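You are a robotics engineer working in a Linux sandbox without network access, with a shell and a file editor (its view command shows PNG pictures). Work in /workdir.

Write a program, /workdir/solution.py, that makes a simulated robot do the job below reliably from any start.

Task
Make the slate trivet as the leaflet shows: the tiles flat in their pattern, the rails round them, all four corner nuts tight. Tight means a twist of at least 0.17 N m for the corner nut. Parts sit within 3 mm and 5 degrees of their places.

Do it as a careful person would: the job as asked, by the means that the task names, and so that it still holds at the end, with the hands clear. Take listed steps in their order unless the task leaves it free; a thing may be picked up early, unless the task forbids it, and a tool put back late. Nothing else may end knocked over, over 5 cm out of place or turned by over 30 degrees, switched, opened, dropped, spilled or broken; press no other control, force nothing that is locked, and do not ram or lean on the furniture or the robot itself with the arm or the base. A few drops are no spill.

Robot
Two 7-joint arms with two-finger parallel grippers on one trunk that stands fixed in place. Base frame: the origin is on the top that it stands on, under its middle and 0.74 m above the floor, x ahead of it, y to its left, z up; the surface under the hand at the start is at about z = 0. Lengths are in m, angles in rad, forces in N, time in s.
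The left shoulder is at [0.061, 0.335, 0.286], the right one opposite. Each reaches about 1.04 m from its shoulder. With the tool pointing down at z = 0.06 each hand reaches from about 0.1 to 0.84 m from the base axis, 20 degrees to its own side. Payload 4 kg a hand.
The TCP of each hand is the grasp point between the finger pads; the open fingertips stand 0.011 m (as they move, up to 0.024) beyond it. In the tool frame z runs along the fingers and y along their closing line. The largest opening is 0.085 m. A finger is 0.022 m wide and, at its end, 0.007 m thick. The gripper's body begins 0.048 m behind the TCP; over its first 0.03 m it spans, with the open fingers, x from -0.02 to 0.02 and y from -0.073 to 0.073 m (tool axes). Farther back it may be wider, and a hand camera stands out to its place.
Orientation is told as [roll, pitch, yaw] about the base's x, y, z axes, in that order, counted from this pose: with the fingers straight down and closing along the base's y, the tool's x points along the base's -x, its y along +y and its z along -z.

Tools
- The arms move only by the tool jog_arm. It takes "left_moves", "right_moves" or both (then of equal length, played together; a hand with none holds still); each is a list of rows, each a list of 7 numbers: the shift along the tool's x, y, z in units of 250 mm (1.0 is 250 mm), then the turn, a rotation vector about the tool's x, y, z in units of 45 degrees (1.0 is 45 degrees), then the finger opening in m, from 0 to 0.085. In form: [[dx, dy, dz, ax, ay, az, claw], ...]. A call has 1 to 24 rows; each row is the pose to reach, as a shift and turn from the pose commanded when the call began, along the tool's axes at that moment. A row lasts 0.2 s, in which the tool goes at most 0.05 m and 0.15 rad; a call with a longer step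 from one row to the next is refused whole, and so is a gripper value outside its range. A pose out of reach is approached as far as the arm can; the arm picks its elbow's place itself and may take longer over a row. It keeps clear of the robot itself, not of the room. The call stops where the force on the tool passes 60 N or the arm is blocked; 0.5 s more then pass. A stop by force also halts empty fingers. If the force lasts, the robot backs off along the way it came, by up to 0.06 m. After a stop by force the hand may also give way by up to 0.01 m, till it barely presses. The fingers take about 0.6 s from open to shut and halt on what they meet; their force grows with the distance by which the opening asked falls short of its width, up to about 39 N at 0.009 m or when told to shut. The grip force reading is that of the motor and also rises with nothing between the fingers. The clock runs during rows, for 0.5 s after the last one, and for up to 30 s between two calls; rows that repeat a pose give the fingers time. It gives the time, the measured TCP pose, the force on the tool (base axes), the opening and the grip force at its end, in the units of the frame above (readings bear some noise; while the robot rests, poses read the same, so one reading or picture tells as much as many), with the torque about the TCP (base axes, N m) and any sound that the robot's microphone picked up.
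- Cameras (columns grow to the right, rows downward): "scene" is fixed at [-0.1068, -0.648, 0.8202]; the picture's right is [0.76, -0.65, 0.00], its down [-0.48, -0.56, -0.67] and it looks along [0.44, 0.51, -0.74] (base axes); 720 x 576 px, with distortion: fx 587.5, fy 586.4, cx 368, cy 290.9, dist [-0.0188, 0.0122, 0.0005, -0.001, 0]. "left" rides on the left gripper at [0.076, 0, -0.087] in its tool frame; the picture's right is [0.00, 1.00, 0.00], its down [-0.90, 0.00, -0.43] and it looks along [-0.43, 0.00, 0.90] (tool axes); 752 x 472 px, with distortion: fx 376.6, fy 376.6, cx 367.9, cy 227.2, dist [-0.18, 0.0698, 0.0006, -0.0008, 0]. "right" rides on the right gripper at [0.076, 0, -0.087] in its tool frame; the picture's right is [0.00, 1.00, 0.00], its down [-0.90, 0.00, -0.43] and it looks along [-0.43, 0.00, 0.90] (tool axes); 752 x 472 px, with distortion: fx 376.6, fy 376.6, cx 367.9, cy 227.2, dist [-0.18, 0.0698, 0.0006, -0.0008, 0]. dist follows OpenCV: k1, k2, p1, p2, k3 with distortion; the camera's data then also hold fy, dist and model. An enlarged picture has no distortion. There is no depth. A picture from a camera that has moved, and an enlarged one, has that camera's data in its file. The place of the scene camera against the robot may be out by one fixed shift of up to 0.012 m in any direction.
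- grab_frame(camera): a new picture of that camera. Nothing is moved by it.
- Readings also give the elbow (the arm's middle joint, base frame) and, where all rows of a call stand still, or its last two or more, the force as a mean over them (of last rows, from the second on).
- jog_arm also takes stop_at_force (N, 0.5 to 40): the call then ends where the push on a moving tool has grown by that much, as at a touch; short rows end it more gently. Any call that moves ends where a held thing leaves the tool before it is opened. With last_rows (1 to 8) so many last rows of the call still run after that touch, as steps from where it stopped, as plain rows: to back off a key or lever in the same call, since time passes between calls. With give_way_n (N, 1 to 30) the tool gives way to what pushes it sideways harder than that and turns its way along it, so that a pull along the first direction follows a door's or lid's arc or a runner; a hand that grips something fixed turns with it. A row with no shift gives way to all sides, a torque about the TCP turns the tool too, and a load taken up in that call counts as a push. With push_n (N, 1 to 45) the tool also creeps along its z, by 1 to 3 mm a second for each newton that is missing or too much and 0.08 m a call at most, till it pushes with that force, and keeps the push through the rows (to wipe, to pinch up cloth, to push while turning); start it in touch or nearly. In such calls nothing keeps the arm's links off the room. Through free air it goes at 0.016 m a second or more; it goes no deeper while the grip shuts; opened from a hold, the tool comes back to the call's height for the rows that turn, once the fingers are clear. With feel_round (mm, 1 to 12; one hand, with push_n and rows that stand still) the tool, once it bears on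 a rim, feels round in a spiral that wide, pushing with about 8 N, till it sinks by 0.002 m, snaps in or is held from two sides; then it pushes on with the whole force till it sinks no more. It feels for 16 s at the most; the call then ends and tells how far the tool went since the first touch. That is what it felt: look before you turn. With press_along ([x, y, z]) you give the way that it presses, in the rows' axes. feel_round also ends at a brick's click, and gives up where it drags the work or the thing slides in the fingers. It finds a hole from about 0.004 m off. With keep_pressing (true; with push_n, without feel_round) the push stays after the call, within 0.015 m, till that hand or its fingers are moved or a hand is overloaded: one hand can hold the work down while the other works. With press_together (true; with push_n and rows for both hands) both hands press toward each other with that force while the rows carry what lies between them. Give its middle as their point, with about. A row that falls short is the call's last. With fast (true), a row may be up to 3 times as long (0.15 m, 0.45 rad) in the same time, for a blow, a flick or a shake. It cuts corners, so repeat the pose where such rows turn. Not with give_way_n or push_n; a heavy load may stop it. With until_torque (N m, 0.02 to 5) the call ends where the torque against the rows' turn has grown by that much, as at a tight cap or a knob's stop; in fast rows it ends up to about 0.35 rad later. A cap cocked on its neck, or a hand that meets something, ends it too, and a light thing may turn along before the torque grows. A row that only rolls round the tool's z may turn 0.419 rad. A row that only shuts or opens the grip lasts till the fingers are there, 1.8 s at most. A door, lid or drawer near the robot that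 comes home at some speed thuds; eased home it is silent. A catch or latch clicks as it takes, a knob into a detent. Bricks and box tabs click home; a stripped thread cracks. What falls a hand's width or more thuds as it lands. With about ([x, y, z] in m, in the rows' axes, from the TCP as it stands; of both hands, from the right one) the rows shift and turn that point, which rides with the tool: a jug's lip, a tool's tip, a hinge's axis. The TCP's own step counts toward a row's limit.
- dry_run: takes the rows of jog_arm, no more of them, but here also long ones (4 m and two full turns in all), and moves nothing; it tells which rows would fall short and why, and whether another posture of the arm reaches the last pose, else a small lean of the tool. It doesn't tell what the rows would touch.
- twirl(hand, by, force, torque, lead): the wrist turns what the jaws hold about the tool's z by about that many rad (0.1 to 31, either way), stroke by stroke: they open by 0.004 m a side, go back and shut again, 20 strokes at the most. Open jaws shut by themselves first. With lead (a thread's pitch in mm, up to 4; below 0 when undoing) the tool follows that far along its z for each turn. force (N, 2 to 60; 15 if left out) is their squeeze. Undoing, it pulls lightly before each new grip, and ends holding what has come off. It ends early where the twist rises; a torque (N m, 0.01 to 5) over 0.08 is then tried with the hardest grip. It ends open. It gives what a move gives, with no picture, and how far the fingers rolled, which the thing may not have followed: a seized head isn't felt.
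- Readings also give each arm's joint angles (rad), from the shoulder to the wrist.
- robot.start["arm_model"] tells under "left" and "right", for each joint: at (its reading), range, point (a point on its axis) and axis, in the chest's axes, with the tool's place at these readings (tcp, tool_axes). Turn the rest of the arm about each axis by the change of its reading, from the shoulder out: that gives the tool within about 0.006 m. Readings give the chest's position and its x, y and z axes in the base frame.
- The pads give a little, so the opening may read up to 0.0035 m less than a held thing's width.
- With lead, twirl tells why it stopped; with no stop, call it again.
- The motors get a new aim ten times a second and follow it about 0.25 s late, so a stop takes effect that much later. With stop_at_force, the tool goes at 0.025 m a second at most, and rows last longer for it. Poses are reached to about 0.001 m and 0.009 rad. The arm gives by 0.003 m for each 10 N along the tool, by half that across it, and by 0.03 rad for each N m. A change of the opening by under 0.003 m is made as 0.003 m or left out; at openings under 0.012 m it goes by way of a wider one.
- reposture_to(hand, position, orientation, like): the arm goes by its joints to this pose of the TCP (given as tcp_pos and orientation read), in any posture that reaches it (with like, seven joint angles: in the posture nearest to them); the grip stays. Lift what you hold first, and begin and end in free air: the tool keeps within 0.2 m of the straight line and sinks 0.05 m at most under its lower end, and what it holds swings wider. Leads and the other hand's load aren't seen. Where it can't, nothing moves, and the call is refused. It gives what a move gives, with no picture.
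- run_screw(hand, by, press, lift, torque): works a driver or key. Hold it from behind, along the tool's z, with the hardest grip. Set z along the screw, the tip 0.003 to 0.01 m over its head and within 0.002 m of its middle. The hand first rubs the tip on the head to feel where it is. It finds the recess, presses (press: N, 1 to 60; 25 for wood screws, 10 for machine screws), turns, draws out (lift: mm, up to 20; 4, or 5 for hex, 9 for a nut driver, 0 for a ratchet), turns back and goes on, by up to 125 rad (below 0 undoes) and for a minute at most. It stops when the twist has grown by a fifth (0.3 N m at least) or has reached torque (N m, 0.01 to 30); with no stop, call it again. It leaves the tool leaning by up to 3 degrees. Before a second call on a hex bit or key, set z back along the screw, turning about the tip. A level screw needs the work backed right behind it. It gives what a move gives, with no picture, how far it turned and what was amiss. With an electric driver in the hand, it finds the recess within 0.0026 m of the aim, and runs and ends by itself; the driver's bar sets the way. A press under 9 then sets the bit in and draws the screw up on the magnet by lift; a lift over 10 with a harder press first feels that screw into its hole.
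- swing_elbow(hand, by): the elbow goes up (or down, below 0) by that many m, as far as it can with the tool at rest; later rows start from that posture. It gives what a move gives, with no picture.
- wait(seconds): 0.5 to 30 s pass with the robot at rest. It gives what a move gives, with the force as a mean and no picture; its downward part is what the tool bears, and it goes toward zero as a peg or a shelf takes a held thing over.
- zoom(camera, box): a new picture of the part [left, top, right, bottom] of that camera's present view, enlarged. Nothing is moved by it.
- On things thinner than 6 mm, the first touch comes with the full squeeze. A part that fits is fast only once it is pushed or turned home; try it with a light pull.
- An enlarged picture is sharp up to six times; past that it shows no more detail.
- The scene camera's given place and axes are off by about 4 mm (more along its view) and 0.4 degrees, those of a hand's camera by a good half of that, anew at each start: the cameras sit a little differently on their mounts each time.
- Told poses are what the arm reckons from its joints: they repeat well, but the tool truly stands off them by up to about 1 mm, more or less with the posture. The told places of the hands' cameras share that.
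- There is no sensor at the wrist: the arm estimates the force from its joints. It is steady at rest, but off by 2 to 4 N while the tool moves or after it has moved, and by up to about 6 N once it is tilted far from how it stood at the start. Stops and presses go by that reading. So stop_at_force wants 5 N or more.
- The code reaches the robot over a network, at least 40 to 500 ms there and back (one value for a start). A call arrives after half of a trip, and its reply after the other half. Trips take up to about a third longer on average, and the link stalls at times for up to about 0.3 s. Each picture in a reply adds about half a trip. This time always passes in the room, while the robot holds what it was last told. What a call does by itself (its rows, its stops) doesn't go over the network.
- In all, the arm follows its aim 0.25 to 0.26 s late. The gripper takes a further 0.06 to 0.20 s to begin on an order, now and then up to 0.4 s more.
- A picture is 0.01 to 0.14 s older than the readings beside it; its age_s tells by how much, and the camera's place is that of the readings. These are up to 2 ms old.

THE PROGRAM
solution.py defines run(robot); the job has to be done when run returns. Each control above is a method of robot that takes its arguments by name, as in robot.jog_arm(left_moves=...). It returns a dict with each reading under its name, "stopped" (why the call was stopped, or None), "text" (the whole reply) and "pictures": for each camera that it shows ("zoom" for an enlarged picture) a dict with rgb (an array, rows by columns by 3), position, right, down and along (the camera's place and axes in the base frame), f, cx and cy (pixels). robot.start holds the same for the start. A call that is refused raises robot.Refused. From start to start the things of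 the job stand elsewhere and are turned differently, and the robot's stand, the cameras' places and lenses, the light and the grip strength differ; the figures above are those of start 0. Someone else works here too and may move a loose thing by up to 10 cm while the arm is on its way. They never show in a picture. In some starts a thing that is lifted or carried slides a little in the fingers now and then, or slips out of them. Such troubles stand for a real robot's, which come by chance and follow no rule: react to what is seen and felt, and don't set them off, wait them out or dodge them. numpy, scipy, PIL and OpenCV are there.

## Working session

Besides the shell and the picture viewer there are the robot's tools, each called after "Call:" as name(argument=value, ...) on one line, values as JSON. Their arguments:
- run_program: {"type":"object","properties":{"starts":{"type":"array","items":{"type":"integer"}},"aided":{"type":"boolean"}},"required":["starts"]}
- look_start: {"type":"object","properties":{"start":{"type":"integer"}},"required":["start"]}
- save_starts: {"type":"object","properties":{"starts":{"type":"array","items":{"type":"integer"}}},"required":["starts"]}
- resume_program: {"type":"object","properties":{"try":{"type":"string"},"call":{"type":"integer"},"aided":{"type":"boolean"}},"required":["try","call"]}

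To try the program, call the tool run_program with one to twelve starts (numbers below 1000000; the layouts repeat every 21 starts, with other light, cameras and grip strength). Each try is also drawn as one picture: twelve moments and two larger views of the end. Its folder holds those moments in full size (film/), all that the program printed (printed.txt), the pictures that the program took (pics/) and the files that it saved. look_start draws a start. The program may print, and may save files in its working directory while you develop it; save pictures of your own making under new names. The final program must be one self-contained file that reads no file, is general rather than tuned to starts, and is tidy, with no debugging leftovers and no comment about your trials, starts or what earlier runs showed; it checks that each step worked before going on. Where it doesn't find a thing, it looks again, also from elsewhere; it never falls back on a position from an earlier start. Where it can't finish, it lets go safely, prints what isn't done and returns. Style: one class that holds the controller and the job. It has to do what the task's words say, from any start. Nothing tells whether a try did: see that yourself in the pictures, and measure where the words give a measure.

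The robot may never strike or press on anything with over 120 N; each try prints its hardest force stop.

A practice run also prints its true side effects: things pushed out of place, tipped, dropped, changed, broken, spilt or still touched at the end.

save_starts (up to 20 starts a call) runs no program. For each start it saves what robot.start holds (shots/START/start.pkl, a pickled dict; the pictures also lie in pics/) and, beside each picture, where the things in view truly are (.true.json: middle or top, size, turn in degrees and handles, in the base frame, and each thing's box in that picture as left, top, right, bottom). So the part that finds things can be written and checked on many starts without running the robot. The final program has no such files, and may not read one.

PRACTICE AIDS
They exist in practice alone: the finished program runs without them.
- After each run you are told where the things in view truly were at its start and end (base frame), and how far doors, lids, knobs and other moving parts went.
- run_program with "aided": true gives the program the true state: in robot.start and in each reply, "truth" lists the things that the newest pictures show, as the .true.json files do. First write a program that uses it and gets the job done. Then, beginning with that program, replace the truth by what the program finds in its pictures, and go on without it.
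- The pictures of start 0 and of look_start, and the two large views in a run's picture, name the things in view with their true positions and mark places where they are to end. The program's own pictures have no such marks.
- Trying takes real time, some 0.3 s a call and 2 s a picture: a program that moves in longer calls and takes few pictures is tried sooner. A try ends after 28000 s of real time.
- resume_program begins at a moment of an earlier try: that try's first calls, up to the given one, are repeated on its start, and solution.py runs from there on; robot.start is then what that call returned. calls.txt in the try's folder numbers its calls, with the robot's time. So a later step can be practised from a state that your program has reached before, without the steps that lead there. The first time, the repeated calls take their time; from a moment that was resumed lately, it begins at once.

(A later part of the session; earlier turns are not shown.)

```bash
cd /workdir && cat src/d_arm.py; sed -n 1,300p src/e_job.py
```

```text
# ---------------------------------------------------------------- the arms
#
# A station tells a tool's pose as its arm sees it: bearing and distance of the wrist from the shoulder, height of
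# the TCP, roll (0 with the camera on the far side), lean outward and lean sideways.

BEARING, REACH, HEIGHT, ROLL, OUTWARD, SIDEWAYS = range(6)
EASY_POSTURE = np.array([0, 0.55, 0, 1.6, 0, np.pi - 2.15, 0])
JOINT_MARGINS = np.array([[0.1, 1.4, 0.1, 0.25, 0.1, 0.1, 0.1], [0.1, 0.65, 0.1, 0.02, 0.1, 0.1, 0.1]])


def make_arm(hand, start):
    model, chest = start["arm_model"][hand], np.array(start["chest position"], float)
    axes, points, tool = unit(np.array(model["axis"])), np.array(model["point"]), pose(*model["tcp"])
    tool[:3, :3] = Rotation.from_matrix(np.transpose(model["tool_axes"])).as_matrix()
    return Item(hand=hand, chest=chest, axes=axes, points=points, zero=np.array(model["at"]), tool=tool,
                limits=np.transpose(model["range"]) + JOINT_MARGINS * [[1], [-1]], sign=np.sign(axes[0, 2]),
                shoulder=chest + (*points[0, :2], points[1, 2]), claw=WIDE_OPEN, load=None, mishaps=[],
                mount=np.eye(4), tint=None)


def kinematics(arm, angles):
    """For stacks of joint angles: a point on each joint's axis, the axes, and the tool's pose."""
    turn, shift, points, axes = np.tile(np.eye(3), (*angles.shape[:-1], 1, 1)), arm.chest, [], []
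    for axis, point, by in zip(arm.axes, arm.points, np.moveaxis(angles - arm.zero, -1, 0)[..., None, None]):
        points.append(turn @ point + shift)
        axes.append(turn @ axis)
        cross = np.array([[0, -axis[2], axis[1]], [axis[2], 0, -axis[0]], [-axis[1], axis[0], 0]])
        turn = turn @ (np.eye(3) + np.sin(by) * cross + (1 - np.cos(by)) * (cross @ cross))
        shift = points[-1] - turn @ point
    return np.stack(points, -2), np.stack(axes, -2), stacked(turn, shift) @ arm.tool


def stacked(turns, shifts):
    frames = np.tile(np.eye(4), (*shifts.shape[:-1], 1, 1))
    frames[..., :3, :3], frames[..., :3, 3] = turns, shifts
    return frames


def shortfall(tools, goals):
    """The shifts and (small) turns that are missing from tools to goals."""
    turns = np.cross(tools[..., :3, :3], goals[..., :3, :3], axis=-2).sum(-1) / 2
    return np.concatenate([goals[..., :3, 3] - tools[..., :3, 3], turns], -1)


def follow(arm, angles, path):
    """The joint angles along a path of tool poses: the arm moves its joints as little as it can."""
    out = []
    for goals in path:
        for _ in range(2):
            points, axes, tools = kinematics(arm, angles)
            rates = np.concatenate([np.cross(axes, tools[..., None, :3, 3] - points), axes], -1)
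            pull = np.linalg.solve(rates.swapaxes(-1, -2) @ rates + 1e-5 * np.eye(6), shortfall(tools, goals)[..., None])
            angles = angles + np.clip((rates @ pull)[..., 0], -0.5, 0.5)
        out.append(angles)
    return np.array(out)


def reaches(arm, angles, goals, spare=0.0):
    """Whether these joint angles reach the goals and keep this far within their limits."""
    missed = np.abs(shortfall(kinematics(arm, angles)[2], goals)).max(-1)
    return (missed < 0.003) & ((angles > arm.limits[0] + spare) & (angles < arm.limits[1] - spare)).all(-1)


def about_vertical(angles):
    return Rotation.from_rotvec(np.outer(angles, UP))


def tools_at(arm, stations):
    bearing, reach, height, roll, outward, sideways = stations.reshape(-1, 6).T
    lean = Rotation.from_rotvec(np.c_[sideways, -outward, 0 * roll])
    turns = (about_vertical(bearing) * lean * about_vertical(np.pi + roll)).as_matrix() @ TOOL_DOWN[:3, :3]
    wrists = arm.shoulder[:2] + reach[:, None] * np.c_[np.cos(bearing), np.sin(bearing)]
    return stacked(turns, np.c_[wrists + HAND_LENGTH * turns[:, :2, 2], height]).reshape(*stations.shape[:-1], 4, 4)


def stations_of(arm, tools):
    flat = tools.reshape(-1, 4, 4)
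    wrists = flat[:, :3, 3] - HAND_LENGTH * flat[:, :3, 2] - arm.shoulder
    bearing = np.arctan2(wrists[:, 1], wrists[:, 0])
    local = about_vertical(-bearing).as_matrix() @ flat[:, :3, :3]
    lean = unit(np.cross(DOWN, local[:, :, 2])) * np.arccos(np.clip(-local[:, 2:, 2], -1, 1))
    upright = Rotation.from_rotvec(-lean).as_matrix() @ local
    return np.c_[bearing, np.hypot(*wrists[:, :2].T), flat[:, 2, 3], np.arctan2(upright[:, 1, 0], upright[:, 0, 0]),
                 -lean[:, 1], lean[:, 0]].reshape(*tools.shape[:-2], 6)


def postures(arm, stations):
    """The joint angles with which an arm, its elbow up at first, arrives at these stations."""
    angles = EASY_POSTURE + np.outer(stations[:, BEARING], np.eye(7)[0] * arm.sign)
    steps = np.linspace(stations_of(arm, kinematics(arm, angles)[2]), stations, 8)[[1, 2, 3, 4, 5, 6, 7, 7]]
    return follow(arm, angles, tools_at(arm, steps))[-1]


def leg(arm, start, end):
    """The stations, a row apart, on the straight way from one station to another."""
    probe = tools_at(arm, np.linspace(start, end, 25))
    steps = shortfall(probe[:-1], probe[1:])
    rows = 24 * max(np.linalg.norm(steps[:, :3], axis=1).max() / ROW_SHIFT,
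                    np.linalg.norm(steps[:, 3:], axis=1).max() / ROW_TURN)
    return np.linspace(start, end, int(np.ceil(rows - 0.01)) + 1)[1:]


def way_length(starts, ends):
    """About how many seconds the tool takes between stations."""
    return np.abs((ends - starts) * (2.5, 5, 5, 1.5, 1.5, 1.5)).max(-1)


def beads(a, b, count, radius):
    """Balls (x, y, z, radius) strung from a to b; a and b may be stacks of points."""
    a, b = np.asarray(a, float)[..., None, :], np.asarray(b, float)[..., None, :]
    centres = a + (b - a) * np.linspace(0, 1, count)[:, None]
    return np.concatenate([centres, np.full((*centres.shape[:-1], 1), radius)], -1)


def hand_balls(opening):
    """Balls that cover a gripper and its camera, in tool axes."""
    tip, side = tip_length(opening), opening / 2
    pairs = [(0.006, side + 0.004, tip - 0.005, 0.006), (-0.006, side + 0.004, tip - 0.005, 0.006),
             (0, side + 0.006, tip - 0.022, 0.012), (0, side + 0.016, tip - 0.052, 0.018),
             (0, 0.044 + 0.25 * side, -0.066, 0.020), (0, 0.02, -0.07, 0.026),
             (0.082, 0.014, -0.098, 0.02), (0.082, 0.036, -0.098, 0.018), (0.055, 0.028, -0.15, 0.024)]
    single = [(0, 0, -0.1, 0.044), (-0.036, 0, -0.1, 0.018)] + [(0, 0, -z, 0.048) for z in (0.14, 0.18, 0.22, 0.26)]
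    return np.array(single + [(x, sign * y, z, radius) for x, y, z, radius in pairs for sign in (1, -1)])


def load_balls(name, grip):
    """Balls along the outline of a held part, in tool axes."""
    model = KINDS[name].shape
    ring = np.c_[model.outline, np.full(len(model.outline), model.top / 2)][::1 if KINDS[name].period else 6]
    points = np.vstack([np.linspace(a, b, 1 + int(np.linalg.norm(b - a) / 0.03), endpoint=False)
                        for a, b in zip(ring, np.roll(ring, -1, 0))])
    return np.c_[carry(inverse(grip), points), np.full(len(points), model.top / 2)]


def arm_balls(arm, angles, local):
    """Balls that cover an arm at stacks of joint angles, together with balls given in tool axes."""
    points, _, tools = kinematics(arm, angles)
    centres = local[:, :3] @ tools[..., :3, :3].swapaxes(-1, -2) + tools[..., None, :3, 3]
    hand = np.concatenate([centres, np.broadcast_to(local[:, 3:], (*centres.shape[:-1], 1))], -1)
    shoulder, elbow, wrist = np.moveaxis(points[..., [1, 3, 5], :], -2, 0)
    return np.concatenate([beads(shoulder, elbow, 8, 0.058)[..., 3:, :], beads(elbow, wrist, 7, 0.054)[..., 1:, :], hand], -2)


def stand_balls(shoulders):
    """Balls that cover the columns of the arms and the mast between them."""
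    columns = [beads(shoulder * (1, 1, 0), shoulder, 8, 0.054) for shoulder in shoulders]
    bracket = [beads((0.057, 0.012 * side, 0.09), (-0.11, 0.02 * side, 0.09), 10, 0.018) for side in (1, -1)]
    mast = [beads((0, 0, 0.005), (0, 0, 0.045), 3, 0.051), beads((0.015, 0, 0.12), (-0.17, 0, 0.85), 22, 0.03)]
    return np.vstack(columns + bracket + mast)


def ball_gaps(balls, others):
    """How far each ball of a stack is from the nearest of the other balls."""
    nearest = (cdist(balls[..., :3].reshape(-1, 3), others[:, :3]) - others[:, 3]).min(1)
    return nearest.reshape(balls.shape[:-1]) - balls[..., 3]


def lowest(balls):
    return (balls[..., 2] - balls[..., 3]).min(-1)
# ---------------------------------------------------------------- the controller and the job

LOOK_HEIGHT, SURVEY_HEIGHT, PRESS_DEPTH = 0.07, 0.28, 0.0016
SNUG_TORQUE, FIRM_TORQUE = 0.19, 0.27
TABLE = prism(rectangle(-3, 3, -3, 3), -1, 0)


class TrivetMaker:
    """Finds the kit on the table and puts it together in the leaflet's order.

    Whatever goes wrong on the way raises RuntimeError; the job then takes stock and goes on from what it sees.
    """

    def __init__(self, robot):
        self.robot, self.readings = robot, dict(robot.start)
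        self.arms = [make_arm(hand, robot.start) for hand in HANDS]
        self.stand = stand_balls([arm.shoulder for arm in self.arms])
        self.steps = leaflet_steps()
        self.seats = [seat for step in self.steps for seat in step]
        self.board = self.leaflet = self.wall = self.active = self.lost = None
        self.board_in_doubt = self.inspected = False
        self.loose, self.table_points = [], [arm.shoulder[:2] for arm in self.arms]
        self.dice = np.random.default_rng(0)
        for arm in self.arms:
            arm.aim = self.tool(arm)

    def say(self, text):
        print(f"{self.readings['clock']:7.1f} s  {text}")

    # ------------------------------------------------------------ controls

    def call(self, control, **arguments):
        reply = getattr(self.robot, control)(**arguments)
        self.readings.update(reply)
        return reply

    def read(self, arm, name):
        return np.array(self.readings[f"{arm.hand}_{name}"], float)

    def tool(self, arm):
        turn = Rotation.from_euler("xyz", self.read(arm, "orientation")).as_matrix()
        return stacked(turn, self.read(arm, "tcp_pos")) @ TOOL_DOWN

    def station(self, arm):
        station, wrist = stations_of(arm, self.tool(arm)), arm.sign * self.read(arm, "joint angles")[6]
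        station[ROLL] = wrist + wrap(station[ROLL] - wrist)
        return station

    def other(self, arm):
        return self.arms[arm is self.arms[0]]

    def reckon(self, arm):
        """Keep track of the pose last commanded, from which rows count; the tool stands within a small step of it."""
        error = unscrew(inverse(arm.aim) @ self.tool(arm))
        arm.aim = arm.aim @ screw(error * np.where(np.abs(error) > np.repeat([0.001, 0.009], 3), 1, 0.25))

    def jog(self, arm, rows, **options):
        """Play rows of shifts, turns and openings; tells whether the hand stopped at a touch."""
        moves = np.round(np.array(rows) / [*ROW_UNITS, 1], 6).tolist()
        stopped = self.call("jog_arm", **{f"{arm.hand}_moves": moves}, **options)["stopped"]
        arm.aim = arm.aim @ screw(rows[-1][:6])
        self.reckon(arm)
        self.feel_load(arm)
        if stopped and not options:
            arm.mishaps.append(self.station(arm))
            raise RuntimeError(f"the {arm.hand} hand was stopped: {stopped}")
        return bool(stopped)

    def feel_load(self, arm):
        if arm.load and self.read(arm, "opening") < KINDS[arm.load.name].width - 0.006:
            self.lost = Item(name=arm.load.name, frame=self.tool(arm) @ inverse(arm.load.grip))
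            arm.load = None
            raise RuntimeError(f"the {self.lost.name} slipped out of the {arm.hand} hand")

    def play(self, arm, path, **options):
        """Go through tool poses; tells whether the hand stopped at a touch."""
        for first in range(0, len(path), MOST_ROWS):
            back, poses = inverse(arm.aim), path[first:first + MOST_ROWS]
            if self.jog(arm, [[*unscrew(back @ frame), arm.claw] for frame in poses], **options):
                return True
            if np.abs(shortfall(self.tool(arm), poses[-1]) / np.repeat([0.012, 0.04], 3)).max() > 1:
                arm.mishaps.append(stations_of(arm, poses[-1]))
                raise RuntimeError(f"the {arm.hand} hand fell short of its aim")
        return False

    def line(self, start, goal, step=ROW_SHIFT):
        change = unscrew(inverse(start) @ goal)
        count = 1 + int(max(np.linalg.norm(change[:3]) / step, np.linalg.norm(change[3:]) / ROW_TURN))
        return [start @ screw(change * k / count) for k in range(1, count + 1)]

    def move(self, arm, goal):
        self.play(arm, self.line(arm.aim, goal))

    def lift(self, arm, by):
        self.move(arm, raised(arm.aim, by))

    def lower(self, arm, height, force=8):
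        """Go straight down slowly till the TCP is at this height; tells whether something was touched on the way."""
        return self.play(arm, self.line(arm.aim, raised(arm.aim, height - arm.aim[2, 3]), 0.005), stop_at_force=force)

    def settle(self, arm, goal, within, turned):
        """Go to a pose near by. The arm moves in small steps, so it comes at the pose anew till the readings agree."""
        self.move(arm, goal)
        for _ in range(5):
            missing = shortfall(self.tool(arm), goal)
            if np.hypot(*missing[:2]) < within and abs(missing[5]) < turned:
                break
            side = self.dice.uniform(0, TURN)
            self.play(arm, [pose(0.003 * np.cos(side), 0.003 * np.sin(side), 0.002) @ goal @ pose(yaw=0.03), goal])

    def set_claw(self, arm, opening):
        arm.claw = min(WIDE_OPEN, float(opening))
        self.jog(arm, [[0, 0, 0, 0, 0, 0, arm.claw]])

    # ------------------------------------------------------------ getting about

    def cover(self, arm):
        """Balls that cover the hand and what it holds, in tool axes."""
        hand = hand_balls(min(WIDE_OPEN, max(arm.claw, self.read(arm, "opening"))))
        return np.vstack([hand, load_balls(arm.load.name, arm.load.grip)]) if arm.load else hand

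    def balls(self, arm):
        return arm_balls(arm, self.read(arm, "joint angles"), self.cover(arm))

    def clearance(self, balls, others=None):
        """How far each set of balls stays from the leaflet, the wall, the stand and other balls."""
        room = [outside(placed(solid, frame), balls[..., :3]) - balls[..., 3]
                for solid, frame in ((LEAFLET, self.leaflet), (WALL, self.wall))]
        room += [ball_gaps(balls, self.stand) - 0.008]
        room += [] if others is None else [ball_gaps(balls, others) - 0.02]
        return np.min(room, 0).min(-1)

    def effort(self, arm, tools, opening):
        """How awkward each of a stack of tool poses is for an arm; infinite where it can't take the pose."""
        flat = tools.reshape(-1, 4, 4)
        stations, costs = stations_of(arm, flat), np.full(len(flat), np.inf)
        near = (np.abs(stations[:, REACH] - 0.45) < 0.28) & (np.abs(stations[:, ROLL]) < 3.0)
        if near.any():
            stations = stations[near]
            angles = postures(arm, stations)
            balls = arm_balls(arm, angles, hand_balls(min(opening, WIDE_OPEN)))
            room, bulk = self.clearance(balls), balls[:, balls[0, :, 3] > 0.015]
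            studs = np.c_[carry(self.board, [stud.corners[8:].mean(0) for stud in STUDS]), np.zeros(4)]
            good = reaches(arm, angles, flat[near], 0.025) & (room > 0.005)
            good &= (lowest(bulk) > 0.018) & (ball_gaps(bulk, studs).min(-1) > 0.003)
            rise = (TRAVEL_HEIGHT - lowest(balls)).clip(0)[:, None, None] * (0, 0, 1, 0)
            good &= ball_gaps(np.hstack([balls + rise / 2, balls + rise]), self.stand).min(-1) > 0.007
            excess = np.c_[0.04 - room, np.hypot(*stations[:, OUTWARD:].T), np.abs(stations[:, ROLL]) - 2.2,
                           np.abs(angles[:, 0]) - 1.8, 0.8 - angles[:, 3], angles[:, 3] - 2.3, 0.2 - angles[:, 5]]
            cost = excess.clip(0) @ (200, 10, 4, 12, 6, 12, 4)
            for mishap in arm.mishaps:
                cost += 8 * (way_length(mishap, stations) < 0.4)
            costs[near] = np.where(good, cost, np.inf)
        return costs.reshape(tools.shape[:-2])

    def approach_cost(self, arm, tools):
        return way_length(self.station(arm), stations_of(arm, tools)) + 5 * (arm is not self.active)

    def route(self, arm, end, others=None):
        """Tool poses that lead to a station clear of everything, and the balls that they sweep; None if there are none."""
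        local, start, angles = self.cover(arm), self.station(arm), self.read(arm, "joint angles")
        lifted = np.array([start, end])
        for station, tool in zip(lifted, tools_at(arm, lifted)):
            station[HEIGHT] += max(0, TRAVEL_HEIGHT - (carry(tool, local[:, :3])[:, 2] - local[:, 3]).min())
        for attempt in range(120):
            mix = np.sort(self.dice.uniform(-0.3, 1.3, (2, 6)), 0).clip(0, 1) if attempt > 3 else np.outer((0.2, 0.8), np.ones(6))
            vias = lifted[0] + mix * (lifted[1] - lifted[0])
            vias[:, HEIGHT] += (0, 0.04, 0.1, 0.2)[attempt % 4]
            vias += self.dice.normal(size=(2, 6)) * (0.3, 0.1, 0, 0.6, 0.15, 0.15) * min(1, max(0, attempt - 3) / 30)
            corners = [start, lifted[0], *(vias if attempt else []), lifted[1], end]
            legs = [leg(arm, a, b) for a, b in zip(corners, corners[1:])]
            path = tools_at(arm, np.vstack([start, *legs]))
            joints = follow(arm, angles, path)
            balls = arm_balls(arm, joints, local)
            room, up, down = self.clearance(balls, others), len(legs[0]), len(path) - len(legs[-1])
            if (reaches(arm, joints, path, -0.01)[1:].all() and lowest(balls[up:down]).min() > TRAVEL_HEIGHT - 0.006
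                    and room[down - 1:].min() > -0.004 and room[up:down].min() > min(0.025, room[up], room[down - 1]) - 0.003):
                return Item(path=path[1:], balls=balls)
        return None

    def travel(self, arm, goal, opening=None):
        """Take a hand to a tool pose anywhere, with the other arm out of its way."""
        self.active, arm.claw = arm, arm.claw if opening is None else min(WIDE_OPEN, opening)
        if not arm.load:
            self.straighten(arm)
        route = self.route(arm, stations_of(arm, goal))
        if route is None or not self.make_way(self.other(arm), route.balls.reshape(-1, 4)):
            arm.mishaps.append(stations_of(arm, goal))
            raise RuntimeError(f"the {arm.hand} hand has no clear way")
        self.play(arm, route.path)

    def make_way(self, arm, swept):
        """Park an idle arm clear of the balls that the other will sweep; tells whether it is clear."""
        if ball_gaps(self.balls(arm), swept).min() > 0.05:
            return True
        self.straighten(arm)
        here, gap = self.station(arm), ball_gaps(self.balls(arm), swept).min()
        parks = self.dice.uniform((-1.6, 0.27, 0.15, -2.2, 0, 0), (1.6, 0.5, 0.42, 2.2, 0, 0), (300, 6))
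        parks[::2, ROLL] = np.clip(here[ROLL], -2, 2)
        balls = arm_balls(arm, postures(arm, parks), self.cover(arm))
        room, over_board = (np.array([ball_gaps(park, others).min() for park in balls])
                            for others in (swept, np.c_[self.board[None, :3, 3], 0.2]))
        cost = self.effort(arm, tools_at(arm, parks), WIDE_OPEN) + way_length(here, parks)
        cost += 60 * (0.2 - room).clip(0) + 20 * (0.2 - over_board).clip(0) + np.where(room > max(0.025, gap), 0, np.inf)
        for index in np.argsort(cost)[:min(5, np.isfinite(cost).sum())]:
            route = self.route(arm, parks[index], self.balls(self.other(arm)))
            if route:
                self.play(arm, route.path)
                return True
        return gap > 0.025

    def straighten(self, arm, allowed=0.55):
        """Bring an arm back to its elbow-up posture if it has strayed from that."""
        if np.abs(postures(arm, self.station(arm)[None])[0] - self.read(arm, "joint angles")).max() < allowed:
            return
        if self.station(arm)[HEIGHT] < 0.13:
            self.lift(arm, 0.14 - self.station(arm)[HEIGHT])
        here, angles = self.station(arm), self.read(arm, "joint angles")
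        ends = here + self.dice.normal(size=(150, 6)) * (0.3, 0.08, 0.05, 0.3, 0, 0)
        ends = ends.clip((-1.5, 0.3, 0.16, -2.6, 0, 0), (1.5, 0.62, 0.38, 2.6, 0, 0))
        goals = postures(arm, ends)
        balls = arm_balls(arm, np.linspace(angles, goals, 20), self.cover(arm))
        room = self.clearance(balls, self.balls(self.other(arm)))
        good = (room.min(0) > np.minimum(0.02, room[0] - 0.003)) & (lowest(balls).min(0) > TRAVEL_HEIGHT)
        cost = np.abs(goals - angles).max(1) + 30 * (0.06 - room.min(0)).clip(0) + np.where(good, 0, np.inf)
        cost += self.effort(arm, tools_at(arm, ends), WIDE_OPEN) / 5
        if np.isfinite(cost.min()):
            tool = tools_at(arm, ends[cost.argmin()])
            self.call("reposture_to", hand=arm.hand, position=tool[:3, 3].tolist(), like=goals[cost.argmin()].tolist(),
                      orientation=Rotation.from_matrix((tool @ TOOL_DOWN)[:3, :3]).as_euler("xyz").tolist())
            self.reckon(arm)

    # ------------------------------------------------------------ looking

    def view_of(self, picture, arm=None):
        """A picture of an arm's camera, or of the scene camera, with what the robot itself hides marked."""
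        view = make_view(picture)
        view.told, view.trust = view.frame, 1.0 if arm else 0.15
        block_balls(view, np.vstack([self.balls(other) for other in self.arms if other is not arm]))
        if arm:
            view.frame = view.told @ arm.mount
            block_fingers(view, self.tool(arm), min(WIDE_OPEN, self.read(arm, "opening")))
        view.tint = table_tint(view)
        if arm:
            arm.tint = view.tint if arm.tint is None else arm.tint
            view.tint[1:] = arm.tint[1:]
        return view

    def look(self, arm):
        return self.view_of(self.call("grab_frame", camera=arm.hand)["pictures"][arm.hand], arm)

    def laid_parts(self):
        return [seat for seat in self.seats if seat.laid is not None]

    def assembly(self):
        """The board with all that has been laid on it, as one model."""
        model = joined([(BOARD, np.eye(4))] + [(KINDS[seat.name].shape, seat.laid) for seat in self.laid_parts()])
        model.solids += STUDS
        return model

    def clutter(self, but=None):
        """The solids of everything on the table but one part."""
        return ([body(part.name, part.frame) for part in self.loose if part is not but]
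                + [body(seat.name, self.board @ seat.laid) for seat in self.laid_parts() if seat is not but]
                + [placed(solid, self.board) for solid in [BOARD.body, *STUDS]])

    def on_board(self, part):
        return outside(prism(BOARD.outline, -1, 1), carry(inverse(self.board), part.frame[:3, 3])) < 0

    def wanted(self, name):
        """How many parts of a kind must be lying about."""
        return (sum(seat.name == name and seat.laid is None for seat in self.seats)
                - sum(arm.load.name == name for arm in self.arms if arm.load))

    def known(self, name):
        return [part for part in self.loose if part.name == name]

    def forget(self, *parts):
        self.loose = [other for other in self.loose if not any(other is part for part in parts)]

    def locate_board(self, view, blockers=(), guesses=None):
        """Measure the board anew; what lies on it goes along."""
        model, snug, results = self.assembly(), (0.0015, 0.0015, 0.001, 0.003, 0.003, 0.008), []
        blockers = [*blockers, placed(LEAFLET, self.leaflet)]
        for guess in guesses or [levelled(self.board, BOARD_HEIGHT)]:
            results.append(fit(view, model, guess, snug, blockers))
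            if results[-1].share < 0.6:
                rough = fit(view, model, guess, (0.008, 0.008, 0, 0, 0, 0.05), blockers)
                results.append(fit(view, model, rough.frame, snug, blockers))
        best = max(results, key=lambda result: result.share * (result.seen > 30))
        self.board_in_doubt = best.share < 0.55 or best.seen <= 30
        if self.board_in_doubt:
            raise RuntimeError("the board isn't where it was")
        for part in filter(self.on_board, self.loose):
            part.frame = best.frame @ inverse(self.board) @ part.frame
        self.board = best.frame

    def spot(self, view, part, guesses=()):
        """Measure a part where it is thought to lie; tells whether it is there."""
        sort, blockers, results = KINDS[part.name], self.clutter(part), []
```

```bash
cd /workdir && sed -n 300,660p src/e_job.py
```

```text
        sort, blockers, results = KINDS[part.name], self.clutter(part), []
        lever = np.abs(sort.shape.outline).max() if sort.period else np.inf
        for reach, guess in itertools.product((0.0015, 0.005), [part.frame, *guesses]):
            along = reach * (2 if part.name.endswith("rail") else 1)
            result = fit(view, sort.shape, guess, (along, reach, 0.0003, 0, 0, 0.6 * reach / lever), blockers)
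            hue = hue_fit(view, part.name, result.frame)
            if result.whole > 0.3 and result.share > np.interp(hue, (0.1, 0.4, 0.9), (0.95, 0.65, 0.5)):
                results.append((result.support * (0.95 if reach > 0.002 else 1), result.frame))
        if results:
            part.frame = max(results, key=lambda result: result[0])[1]
            part.distance = np.linalg.norm(part.frame[:3, 3] - view.frame[:3, 3])
        return bool(results)

    def notice(self, view, middle, radius):
        """Note the parts that a picture shows lying on the table round a point."""
        view = Item(**{**vars(view), "blocked": view.blocked.copy()})
        block_balls(view, self.stand)
        block_out(view, placed(LEAFLET, self.leaflet).corners, 2)
        block_out(view, carry(self.board, prism(BOARD.outline, -0.012, 0).corners))
        found = find_parts(view, [name for name in KINDS if self.wanted(name)], middle, radius)
        found = [part for part in found if outside(placed(WALL, self.wall), part.frame[:3, 3]) > 0 and not self.on_board(part)]
        for part in found:
            part.distance = np.linalg.norm(part.frame[:3, 3] - view.frame[:3, 3])
            self.table_points.append(part.frame[:2, 3])
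            same = next((old for old in self.known(part.name) if apart(old, part) < 0.015), None)
            if same is None:
                self.forget(*[old for old in self.loose if overlap(old, part)])
                unseen = [old for old in self.known(part.name) if all(apart(old, new) > 0.015 for new in found)]
                if unseen and len(self.known(part.name)) >= self.wanted(part.name):
                    self.forget(min(unseen, key=lambda old: apart(old, part)))
                self.loose.append(part)
            elif part.distance < same.distance or apart(same, part) > 0.003:
                same.frame, same.distance = nearest_turn(part.name, part.frame, same.frame), part.distance

    def lookouts(self, cells, height):
        """Poses from which a hand can survey the table, each with the cells that it would see."""
        stations = np.array([(bearing, reach, height, roll, 0, 0) for bearing in np.arange(-1.6, 1.7, 0.32)
                             for reach in (0.3, 0.43, 0.56, 0.68) for roll in (-2.3, -1.2, 0, 1.2, 2.3)])
        out = []
        for arm in self.arms:
            tools, view = tools_at(arm, stations), arm.blank
            for tool, cost in zip(tools, self.effort(arm, tools, WIDE_OPEN)):
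                if np.isfinite(cost) and np.linalg.norm(tool[:2, 3] - self.board[:2, 3]) < 0.6:
                    seen = self.shows(Item(**{**vars(view), "frame": tool @ view.frame}), cells)
                    out.append(Item(arm=arm, tool=tool, cost=cost, seen=seen))
        return out

    def shows(self, view, cells):
        eye = view.frame[:3, 3]
        return (in_sight(view, project(view, cells), 25) & (unit(eye - cells)[:, 2] > 0.6)
                & ~hides(placed(LEAFLET, self.leaflet), cells, eye))

    def survey(self, names, around, spread, most_views, height=SURVEY_HEIGHT):
        """Look over the table, most of all round a point, till all parts of these kinds are known."""
        cells = level_grid(0.75, 0.03) + self.board[:3, 3] * (1, 1, 0)
        cells = cells[(outside(placed(WALL, self.wall), cells) > 0.01) & (cells[:, 0] > -0.06)]
        weights = np.exp(-(np.linalg.norm(cells[:, :2] - around, axis=1) / spread) ** 4) + 0.003
        lookouts = self.lookouts(cells, height)
        for _ in range(min(most_views, len(lookouts))):
            if all(len(self.known(name)) >= self.wanted(name) for name in names):
                return
            gains = [weights @ out.seen / (10 + out.cost + self.approach_cost(out.arm, out.tool)) for out in lookouts]
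            best = lookouts.pop(int(np.argmax(gains * self.dice.uniform(0.9, 1, len(gains)))))
            self.travel(best.arm, best.tool, WIDE_OPEN)
            view = self.look(best.arm)
            self.notice(view, view.frame[:2, 3] + 0.12 * view.frame[:2, 2], 1.7 * height)
            block_balls(view, self.stand)
            weights[self.shows(view, cells)] *= 0.25

    # ------------------------------------------------------------ getting to know the place

    def find_room(self):
        """Find the board, the leaflet and the wall."""
        pictures = self.robot.start["pictures"]
        views = [self.view_of(pictures[arm.hand], arm) for arm in self.arms]
        for arm, view in zip(self.arms, views):
            arm.blank = Item(frame=inverse(self.tool(arm)) @ view.frame, blocked=0 * view.blocked, focal=view.focal,
                             centre=view.centre, dist=view.dist)
            block_fingers(arm.blank, np.eye(4), WIDE_OPEN)
        views.append(self.view_of(pictures["scene"]))
        for attempt in range(4):
            for view in views:
                block_balls(view, self.stand)
            self.board = find_board(views)
            self.leaflet = None if self.board is None else find_leaflet(views, self.board)
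            if self.leaflet is not None:
                break
            if attempt == 3:
                raise RuntimeError("the board and its leaflet can't be found")
            for arm in self.arms:
                self.move(arm, raised(self.tool(arm), 0.02) @ pose(yaw=0.7 * np.sign(self.station(arm)[ROLL])))
                views.append(self.look(arm))
        for view in views:
            block_out(view, placed(LEAFLET, self.leaflet).corners, 4)
        self.wall = find_wall(views, self.leaflet)
        if self.wall is None:
            self.wall = self.leaflet @ pose(y=STAND_DEPTH)
        self.table_points += list(carry(self.board, BOARD.body.corners)[:, :2])

    def calibrate(self, arm):
        """Find how a hand's camera truly sits, from the lines on the board seen from several sides."""
        tools = np.array([[pose(*self.board[:2, 3], z, yaw) @ pose(x=0.15 * z) @ TOOL_DOWN for z in (0.1, 0.17)]
                          for yaw in np.arange(0, TURN, TURN / 24)])
        costs, rolls = self.effort(arm, tools, WIDE_OPEN).max(1), stations_of(arm, tools[:, 0])[:, ROLL]
        order = [k for k in np.argsort(-rolls * np.sign(self.station(arm)[ROLL])) if costs[k] < costs.min() + 3]
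        if not order:
            raise RuntimeError(f"the {arm.hand} hand can't get over the board")
        seen = []
        for count, k in enumerate(np.linspace(0, len(order) - 1, 4).round().astype(int)):
            self.travel(arm, tools[order[k], 1 - count % 2], WIDE_OPEN)
            view = self.look(arm)
            result = fit(view, BOARD, levelled(self.board, BOARD_HEIGHT), (0.005, 0.005, 0.003, 0.01, 0.01, 0.02))
            self.board_in_doubt = result.share < 0.5
            if self.board_in_doubt:
                raise RuntimeError("the board isn't where it was")
            result.good &= result.edges[:, 13] == LINE
            seen.append((view, result))
        spread, start = np.r_[np.repeat([0.003, 0.006], 3), 0.01, 0.01, 0.05], levelled(self.board, BOARD_HEIGHT)

        def misfit(change):
            for view, _ in seen:
                view.frame = view.told @ screw(change[:6])
            board = start @ pose(change[6], change[7], 0, change[8])
            return np.concatenate([misses(view, result, board) for view, result in seen] + [change / spread])

        solution = least_squares(misfit, np.zeros(9), x_scale=spread, loss="soft_l1")
        if np.percentile(np.abs(misfit(solution.x)), 90) > 1.0:
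            raise RuntimeError(f"the views of the {arm.hand} camera disagree")
        arm.mount, self.board = screw(solution.x[:6]), start @ pose(*solution.x[6:8], 0, solution.x[8])
        for view, _ in seen:
            self.notice(view, self.board[:2, 3], 0.3)
        return [view for view, _ in seen]

    def overlook(self, height):
        """Take a hand to where its camera sees all of the board."""
        arm = next((arm for arm in self.arms if arm.load), None)
        tools = np.array([pose(*self.board[:2, 3], height, heading(self.board) + yaw) @ pose(x=0.02) @ TOOL_DOWN
                          for yaw in np.add.outer((-np.pi / 2, np.pi / 2), np.linspace(-3, 3, 7) * height).ravel()])
        arm, index = self.easiest([arm] if arm else self.arms, tools[None], WIDE_OPEN, 3)
        self.travel(arm, tools[index], None if arm.load else WIDE_OPEN)
        return arm

    def find_board_again(self):
        """Look for the board round where it was, from well above."""
        arm = self.overlook(0.24)
        view = self.look(arm)
        plan = chart(view, BOARD_HEIGHT, self.board[:2, 3], 0.32, 0.004)
        evidence = np.where(plan.seen, 1 - likeness("table", plan.tones), 0.5)
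        guesses = [raised(guess, BOARD_HEIGHT) for guess in best_places(plan, evidence, BOARD, np.pi, 0.014, 0.25)[:3]]
        guesses = [nearest_turn("long rail", guess, self.board) for guess in guesses] + [levelled(self.board, BOARD_HEIGHT)]
        self.locate_board(view, self.load_solids(arm), guesses)

    # ------------------------------------------------------------ planning

    def easiest(self, arms, tools, opening, whim=0.0):
        """The arm, and the index along the stack's second axis, for which all tool poses along its first are easiest."""
        costs = np.array([self.effort(arm, tools, opening).max(0) + self.approach_cost(arm, tools[0]) for arm in arms])
        if not np.isfinite(costs.min()):
            raise RuntimeError("no hand can get there")
        k, index = np.unravel_index((costs + whim * self.dice.random(costs.shape)).argmin(), costs.shape)
        return arms[k], index

    def handling(self, arm, name, frames, ways):
        """The effort of holding a part at each of these poses in each way and turn, and the tool's poses."""
        tools = np.array(frames)[:, None, None] @ ways
        return self.effort(arm, np.stack([tools, raised(tools, LOOK_HEIGHT)]), KINDS[name].width + 0.016).max(0), tools

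    def finger_room(self, part, grip):
        """How far each finger can stand off a part on the way down to it; 0 if they don't fit."""
        others, tool, width = self.clutter(part) + [TABLE], part.frame @ grip, KINDS[part.name].width
        return next((room for room in (0.008, 0.005, 0.003) if gaps(
            finger_solids(tool, width + 2 * room) + finger_solids(tool, width), others)[0] > 0.0018), 0)

    def landing(self, seat, grip):
        """Where, in board axes, to set a part down for a seat; None if there is no room.

        A tile lands where the fingers have room, and from where it can be slid to its seat.
        """
        if not seat.name.endswith("tile"):
            return seat.frame
        others = [placed(solid, inverse(self.board)) for solid in self.clutter()]
        tile = body(seat.name, raised(seat.frame, 0.002))
        solids, best = [tile] + finger_solids(seat.frame @ grip, KINDS[seat.name].width + 0.007), np.zeros(3)
        for reach, step in ((0.052, 0.002), (0.002, 0.0002)):
            shifts = best + level_grid(reach, step)
            shifts = shifts[outside(prism(BOARD.outline, -1, 1), seat.frame[:3, 3] + shifts) < -0.018]
            room = gaps(solids, others, shifts)
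            shifts, room = shifts[room > -0.0008], room[room > -0.0008]
            free = free_ways(tile, others, shifts) if len(shifts) else []
            if not np.any(free):
                return None
            choice = np.argmax(np.minimum(room, 0.0025) - 0.015 * np.linalg.norm(shifts, axis=1) - ~free)
            best = shifts[choice]
        return pose(*best) @ seat.frame if room[choice] > 0.0003 else None

    def spots(self, name, seats):
        """Free places on the table, each with the effort of taking a part from there to a seat."""
        points = self.dice.uniform((0.1, -0.7, 0), (0.8, 0.7, 0), (500, 3))
        points = points[Delaunay(self.table_points).find_simplex(points[:, :2]) >= 0]
        others = self.clutter() + [placed(LEAFLET, self.leaflet), placed(WALL, self.wall)]
        frames = []
        for yaw in self.dice.uniform(0, TURN, 8):
            free = points[gaps([body(name, pose(yaw=yaw))], others, points) > 0.03]
            frames += [pose(*point, yaw) for point in self.dice.permutation(free)[:10]]
        frames = [frame for frame in frames if self.clearance(load_balls(name, inverse(frame))) > 0.03]
        if not frames:
            raise RuntimeError("there is no free place on the table")
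        ways, onward = ways_to_hold(name, KINDS[name].tilt), np.inf
        for arm in self.arms:
            taking = self.handling(arm, name, frames, ways)[0].min(2)
            giving = self.handling(arm, name, [self.board @ seat.frame for seat in seats], ways)[0].min((0, 2))
            onward = np.minimum(onward, (taking + giving).min(1))
        return frames, onward

    def plan_pick(self, parts, seats, by_way_of_table=False):
        """The arm, part and grip with which a part gets most easily to a seat, or to a free place; None if none does."""
        name, options = parts[0].name, []
        ways = ways_to_hold(name, 0.8 if by_way_of_table else KINDS[name].tilt)
        targets, onward = self.spots(name, seats) if by_way_of_table else ([self.board @ seat.frame for seat in seats], [0])
        for arm in self.arms:
            taking, starts = self.handling(arm, name, [part.frame for part in parts], ways)
            if np.isfinite(taking).any():
                giving, ends = self.handling(arm, name, targets, ways)
                between = way_length(stations_of(arm, starts)[:, None, :, :, None], stations_of(arm, ends)[:, :, None])
                costs = ((taking + self.approach_cost(arm, starts))[:, None, :, :, None] + between
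                         + (giving + np.reshape(onward, (-1, 1, 1)))[:, :, None])
                options += [(costs[index], arm, index) for index in zip(*np.nonzero(np.isfinite(costs)))]
        rooms, landings, plans = {}, {}, []
        for cost, arm, (part, target, way, first, second) in sorted(options, key=lambda option: option[0]):
            if plans and cost > min(plan.cost for plan in plans):
                break
            if (part, way, first) not in rooms:
                rooms[part, way, first] = self.finger_room(parts[part], ways[way, first])
            if rooms[part, way, first] and (target, way, second) not in landings:
                landings[target, way, second] = by_way_of_table or self.landing(seats[target], ways[way, second]) is not None
            if rooms[part, way, first] and landings[target, way, second]:
                plans.append(Item(cost=cost + 800 * (0.008 - rooms[part, way, first]), arm=arm, part=parts[part],
                                  grip=ways[way, first], relay=by_way_of_table))
        return min(plans, key=lambda plan: plan.cost, default=None)

    def better_place(self, part, seats):
        """The shift that makes a part easier to take: away from what crowds it, and into easy reach."""
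        shifts, others, name = level_grid(0.12, 0.008), self.clutter(part), part.name
        shifts = shifts[free_ways(body(name, raised(part.frame, 0.002)), others, shifts) & (np.abs(shifts).max(1) > 0.01)]
        places = part.frame[:3, 3] + shifts
        if self.on_board(part):
            usable = outside(prism(BOARD.outline, -1, 1), carry(inverse(self.board), places)) < -0.018
        else:
            usable = Delaunay([*self.table_points, *circle(*part.frame[:2, 3], 0.03, 6)]).find_simplex(places[:, :2]) >= 0
        if not usable.any():
            raise RuntimeError(f"the {name} is hemmed in")
        chosen = self.dice.permutation(np.flatnonzero(usable))[:80]
        shifts, places, ways = shifts[chosen], places[chosen], ways_to_hold(name, 0.5)
        crowding = np.mean([(0.008 - gaps(finger_solids(part.frame @ grip, KINDS[name].width), others, shifts)).clip(0)
                            for grip in ways_to_hold(name, 0).reshape(-1, 4, 4)], 0)
        awkward = np.min([self.handling(arm, name, [pose(*shift) @ part.frame for shift in shifts], ways)[0]
                          for arm in self.arms], (0, 2, 3))
        spots, onward = self.spots(name, seats)
        remote = cdist(places, np.array(spots)[onward <= onward.min() + 5, :3, 3]).min(1)
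        cost = 10 * crowding + np.where(awkward < 25, 0.004 * awkward, 0.1 + remote) + 0.1 * np.linalg.norm(shifts, axis=1)
        for shift in shifts[np.argsort(cost)[:20]]:
            with suppress(RuntimeError):
                self.plan_touch(part, shift)
                return shift
        raise RuntimeError(f"the {name} can be neither taken nor slid")

    def plan_touch(self, part, shift):
        """The arm, its pose for dragging a part by the top, and its pose for looking at the part, both in part axes."""
        sort, yaws = KINDS[part.name], heading(self.tool(self.active)) + np.arange(0, TURN, TURN / 24)
        points = np.array([[pose(*carry(part.frame, (x, y, sort.shape.top)), yaw)] for x, y in sort.touches for yaw in yaws])
        for cramped in (False, True):
            tilts = (0, 0.12, -0.12, 0.3, -0.3, 0.5, -0.5, 0.7, -0.7, 0.85, 1.0, 1.15) if cramped else (0, 0.3, -0.4, 0.6)
            tips = np.array([pose(0.006 * np.sign(tilt) * cramped) @ tilted(tilt)
                             @ pose(FINGER_HALF * np.sign(tilt), 0, -tip_length(DRAG_OPENING)) for tilt in tilts])
            touches = (points @ tips).reshape(-1, 4, 4)
            lookouts = touches @ pose(z=-0.07) if cramped else (points @ pose(0.035, 0, 0.04) @ tips).reshape(-1, 4, 4)
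            options = np.array([touches, lookouts, pose(*shift / 2) @ touches, pose(*shift) @ touches, pose(*shift) @ lookouts])
            with suppress(RuntimeError):
                arm, index = self.easiest(self.arms, options, DRAG_OPENING)
                return arm, *(inverse(part.frame) @ options[:2, index])
        raise RuntimeError(f"no hand can touch the {part.name}")

    # ------------------------------------------------------------ handling parts

    def find_near(self, arm, part, guesses=()):
        """Look at a loose part from close by, and at what lies round it; tells whether it is where it was."""
        view, before = self.look(arm), part.frame
        if self.on_board(part):
            self.locate_board(view, [body(part.name, part.frame)])
        else:
            self.notice(view, before[:2, 3], 0.12)
        if not any(part is other for other in self.loose):
            return False
        if not self.spot(view, part, guesses):
            self.forget(part)
            self.lost = part
            raise RuntimeError(f"the {part.name} isn't where it was")
        return np.abs(shortfall(part.frame, before) / np.repeat([0.012, 0.15], 3)).max() < 1

    def pick(self, plan):
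        arm, part, width = plan.arm, plan.part, KINDS[plan.part.name].width
        part.reaches += 1
        self.travel(arm, raised(part.frame @ plan.grip, LOOK_HEIGHT), width + 0.03)
        room = self.find_near(arm, part) and self.finger_room(part, plan.grip)
        if not room:
            return
        goal, arm.claw = part.frame @ plan.grip, min(WIDE_OPEN, width + 2 * room)
        self.settle(arm, raised(goal, 0.022), room / 5, 0.02)
        if self.lower(arm, goal[2, 3]) and self.tool(arm)[2, 3] > goal[2, 3] + 0.003:
            raise RuntimeError(f"the fingers met something on the way down to the {part.name}")
        grip = inverse(part.frame) @ self.tool(arm)
        self.set_claw(arm, 0)
        if not -0.004 < self.read(arm, "opening") - width < 0.0025:
            self.set_claw(arm, width + 2 * room)
            raise RuntimeError(f"the fingers did not close on the {part.name} as they should")
        grip = plan.grip @ pose(*(inverse(plan.grip) @ grip)[:3, 3] * (1, 0, 1))
        arm.load = Item(name=part.name, grip=grip, relay=plan.relay, tries=0)
        self.forget(part)

    def load_solids(self, arm):
        return [body(arm.load.name, self.tool(arm) @ inverse(arm.load.grip))] if arm.load else []

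    def check_load(self, arm, view):
        """Measure how a held part sits in the fingers: it may have slid."""
        load, tool = arm.load, self.tool(arm)
        model, spin = joined([(KINDS[load.name].shape, inverse(load.grip))]), float(KINDS[load.name].period > 0)
        snug = (0.0015, 0.0005, 0.001, 0.002, 0.006, 0.003 * spin)
        best = fit(view, model, tool, snug)
        for reach, slid in ((0.003, 0), (0.006, 0), (0.012, 0), (0.004, 0.012), (0.004, -0.012), (0.004, 0.024), (0.004, -0.024)):
            if best.share < 0.88:
                rough = fit(view, model, tool @ pose(x=slid), (reach, 0.0007, 0.7 * reach, 0.004, 15 * reach, 0.01 * spin))
                result = fit(view, model, rough.frame, snug)
                best = result if result.share > best.share + 0.08 else best
        if best.share < 0.6:
            raise RuntimeError(f"it can't be seen how the {load.name} sits in the fingers")
        load.grip = load.grip @ inverse(best.frame) @ tool

    def release(self, arm, frame):
        """Let go of a part, lift the hand and look where the part has come to lie."""
        part = loose_part(arm.load.name, frame)
        arm.load, self.inspected = None, False
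        self.loose.append(part)
        self.set_claw(arm, self.read(arm, "opening") + 0.007)
        self.lift(arm, LOOK_HEIGHT)
        self.find_near(arm, part)

    def deliver(self, arm, due):
        """Take a held part to a seat if it is due and that can be done, or else to a free place on the table."""
        load, sort = arm.load, KINDS[arm.load.name]
        seats = [seat for seat in self.seats if seat.name == load.name and seat.laid is None]
        load.tries += 1
        ways = np.array([[pose(yaw=turn) @ load.grip for turn in np.arange(0, TURN - 0.01, sort.period or TURN / 10)]])
        if due and not load.relay and load.tries <= 4:
            costs, tools = self.handling(arm, load.name, [self.board @ seat.frame for seat in seats], ways)
            costs = (costs + self.approach_cost(arm, tools))[:, 0]
            for index in np.argsort(costs, axis=None)[:np.isfinite(costs).sum()]:
                seat, turn = np.unravel_index(index, costs.shape)
                target = self.landing(seats[seat], ways[0, turn])
                if target is not None:
                    load.grip = ways[0, turn]
                    return self.lay(arm, seats[seat], target)
```

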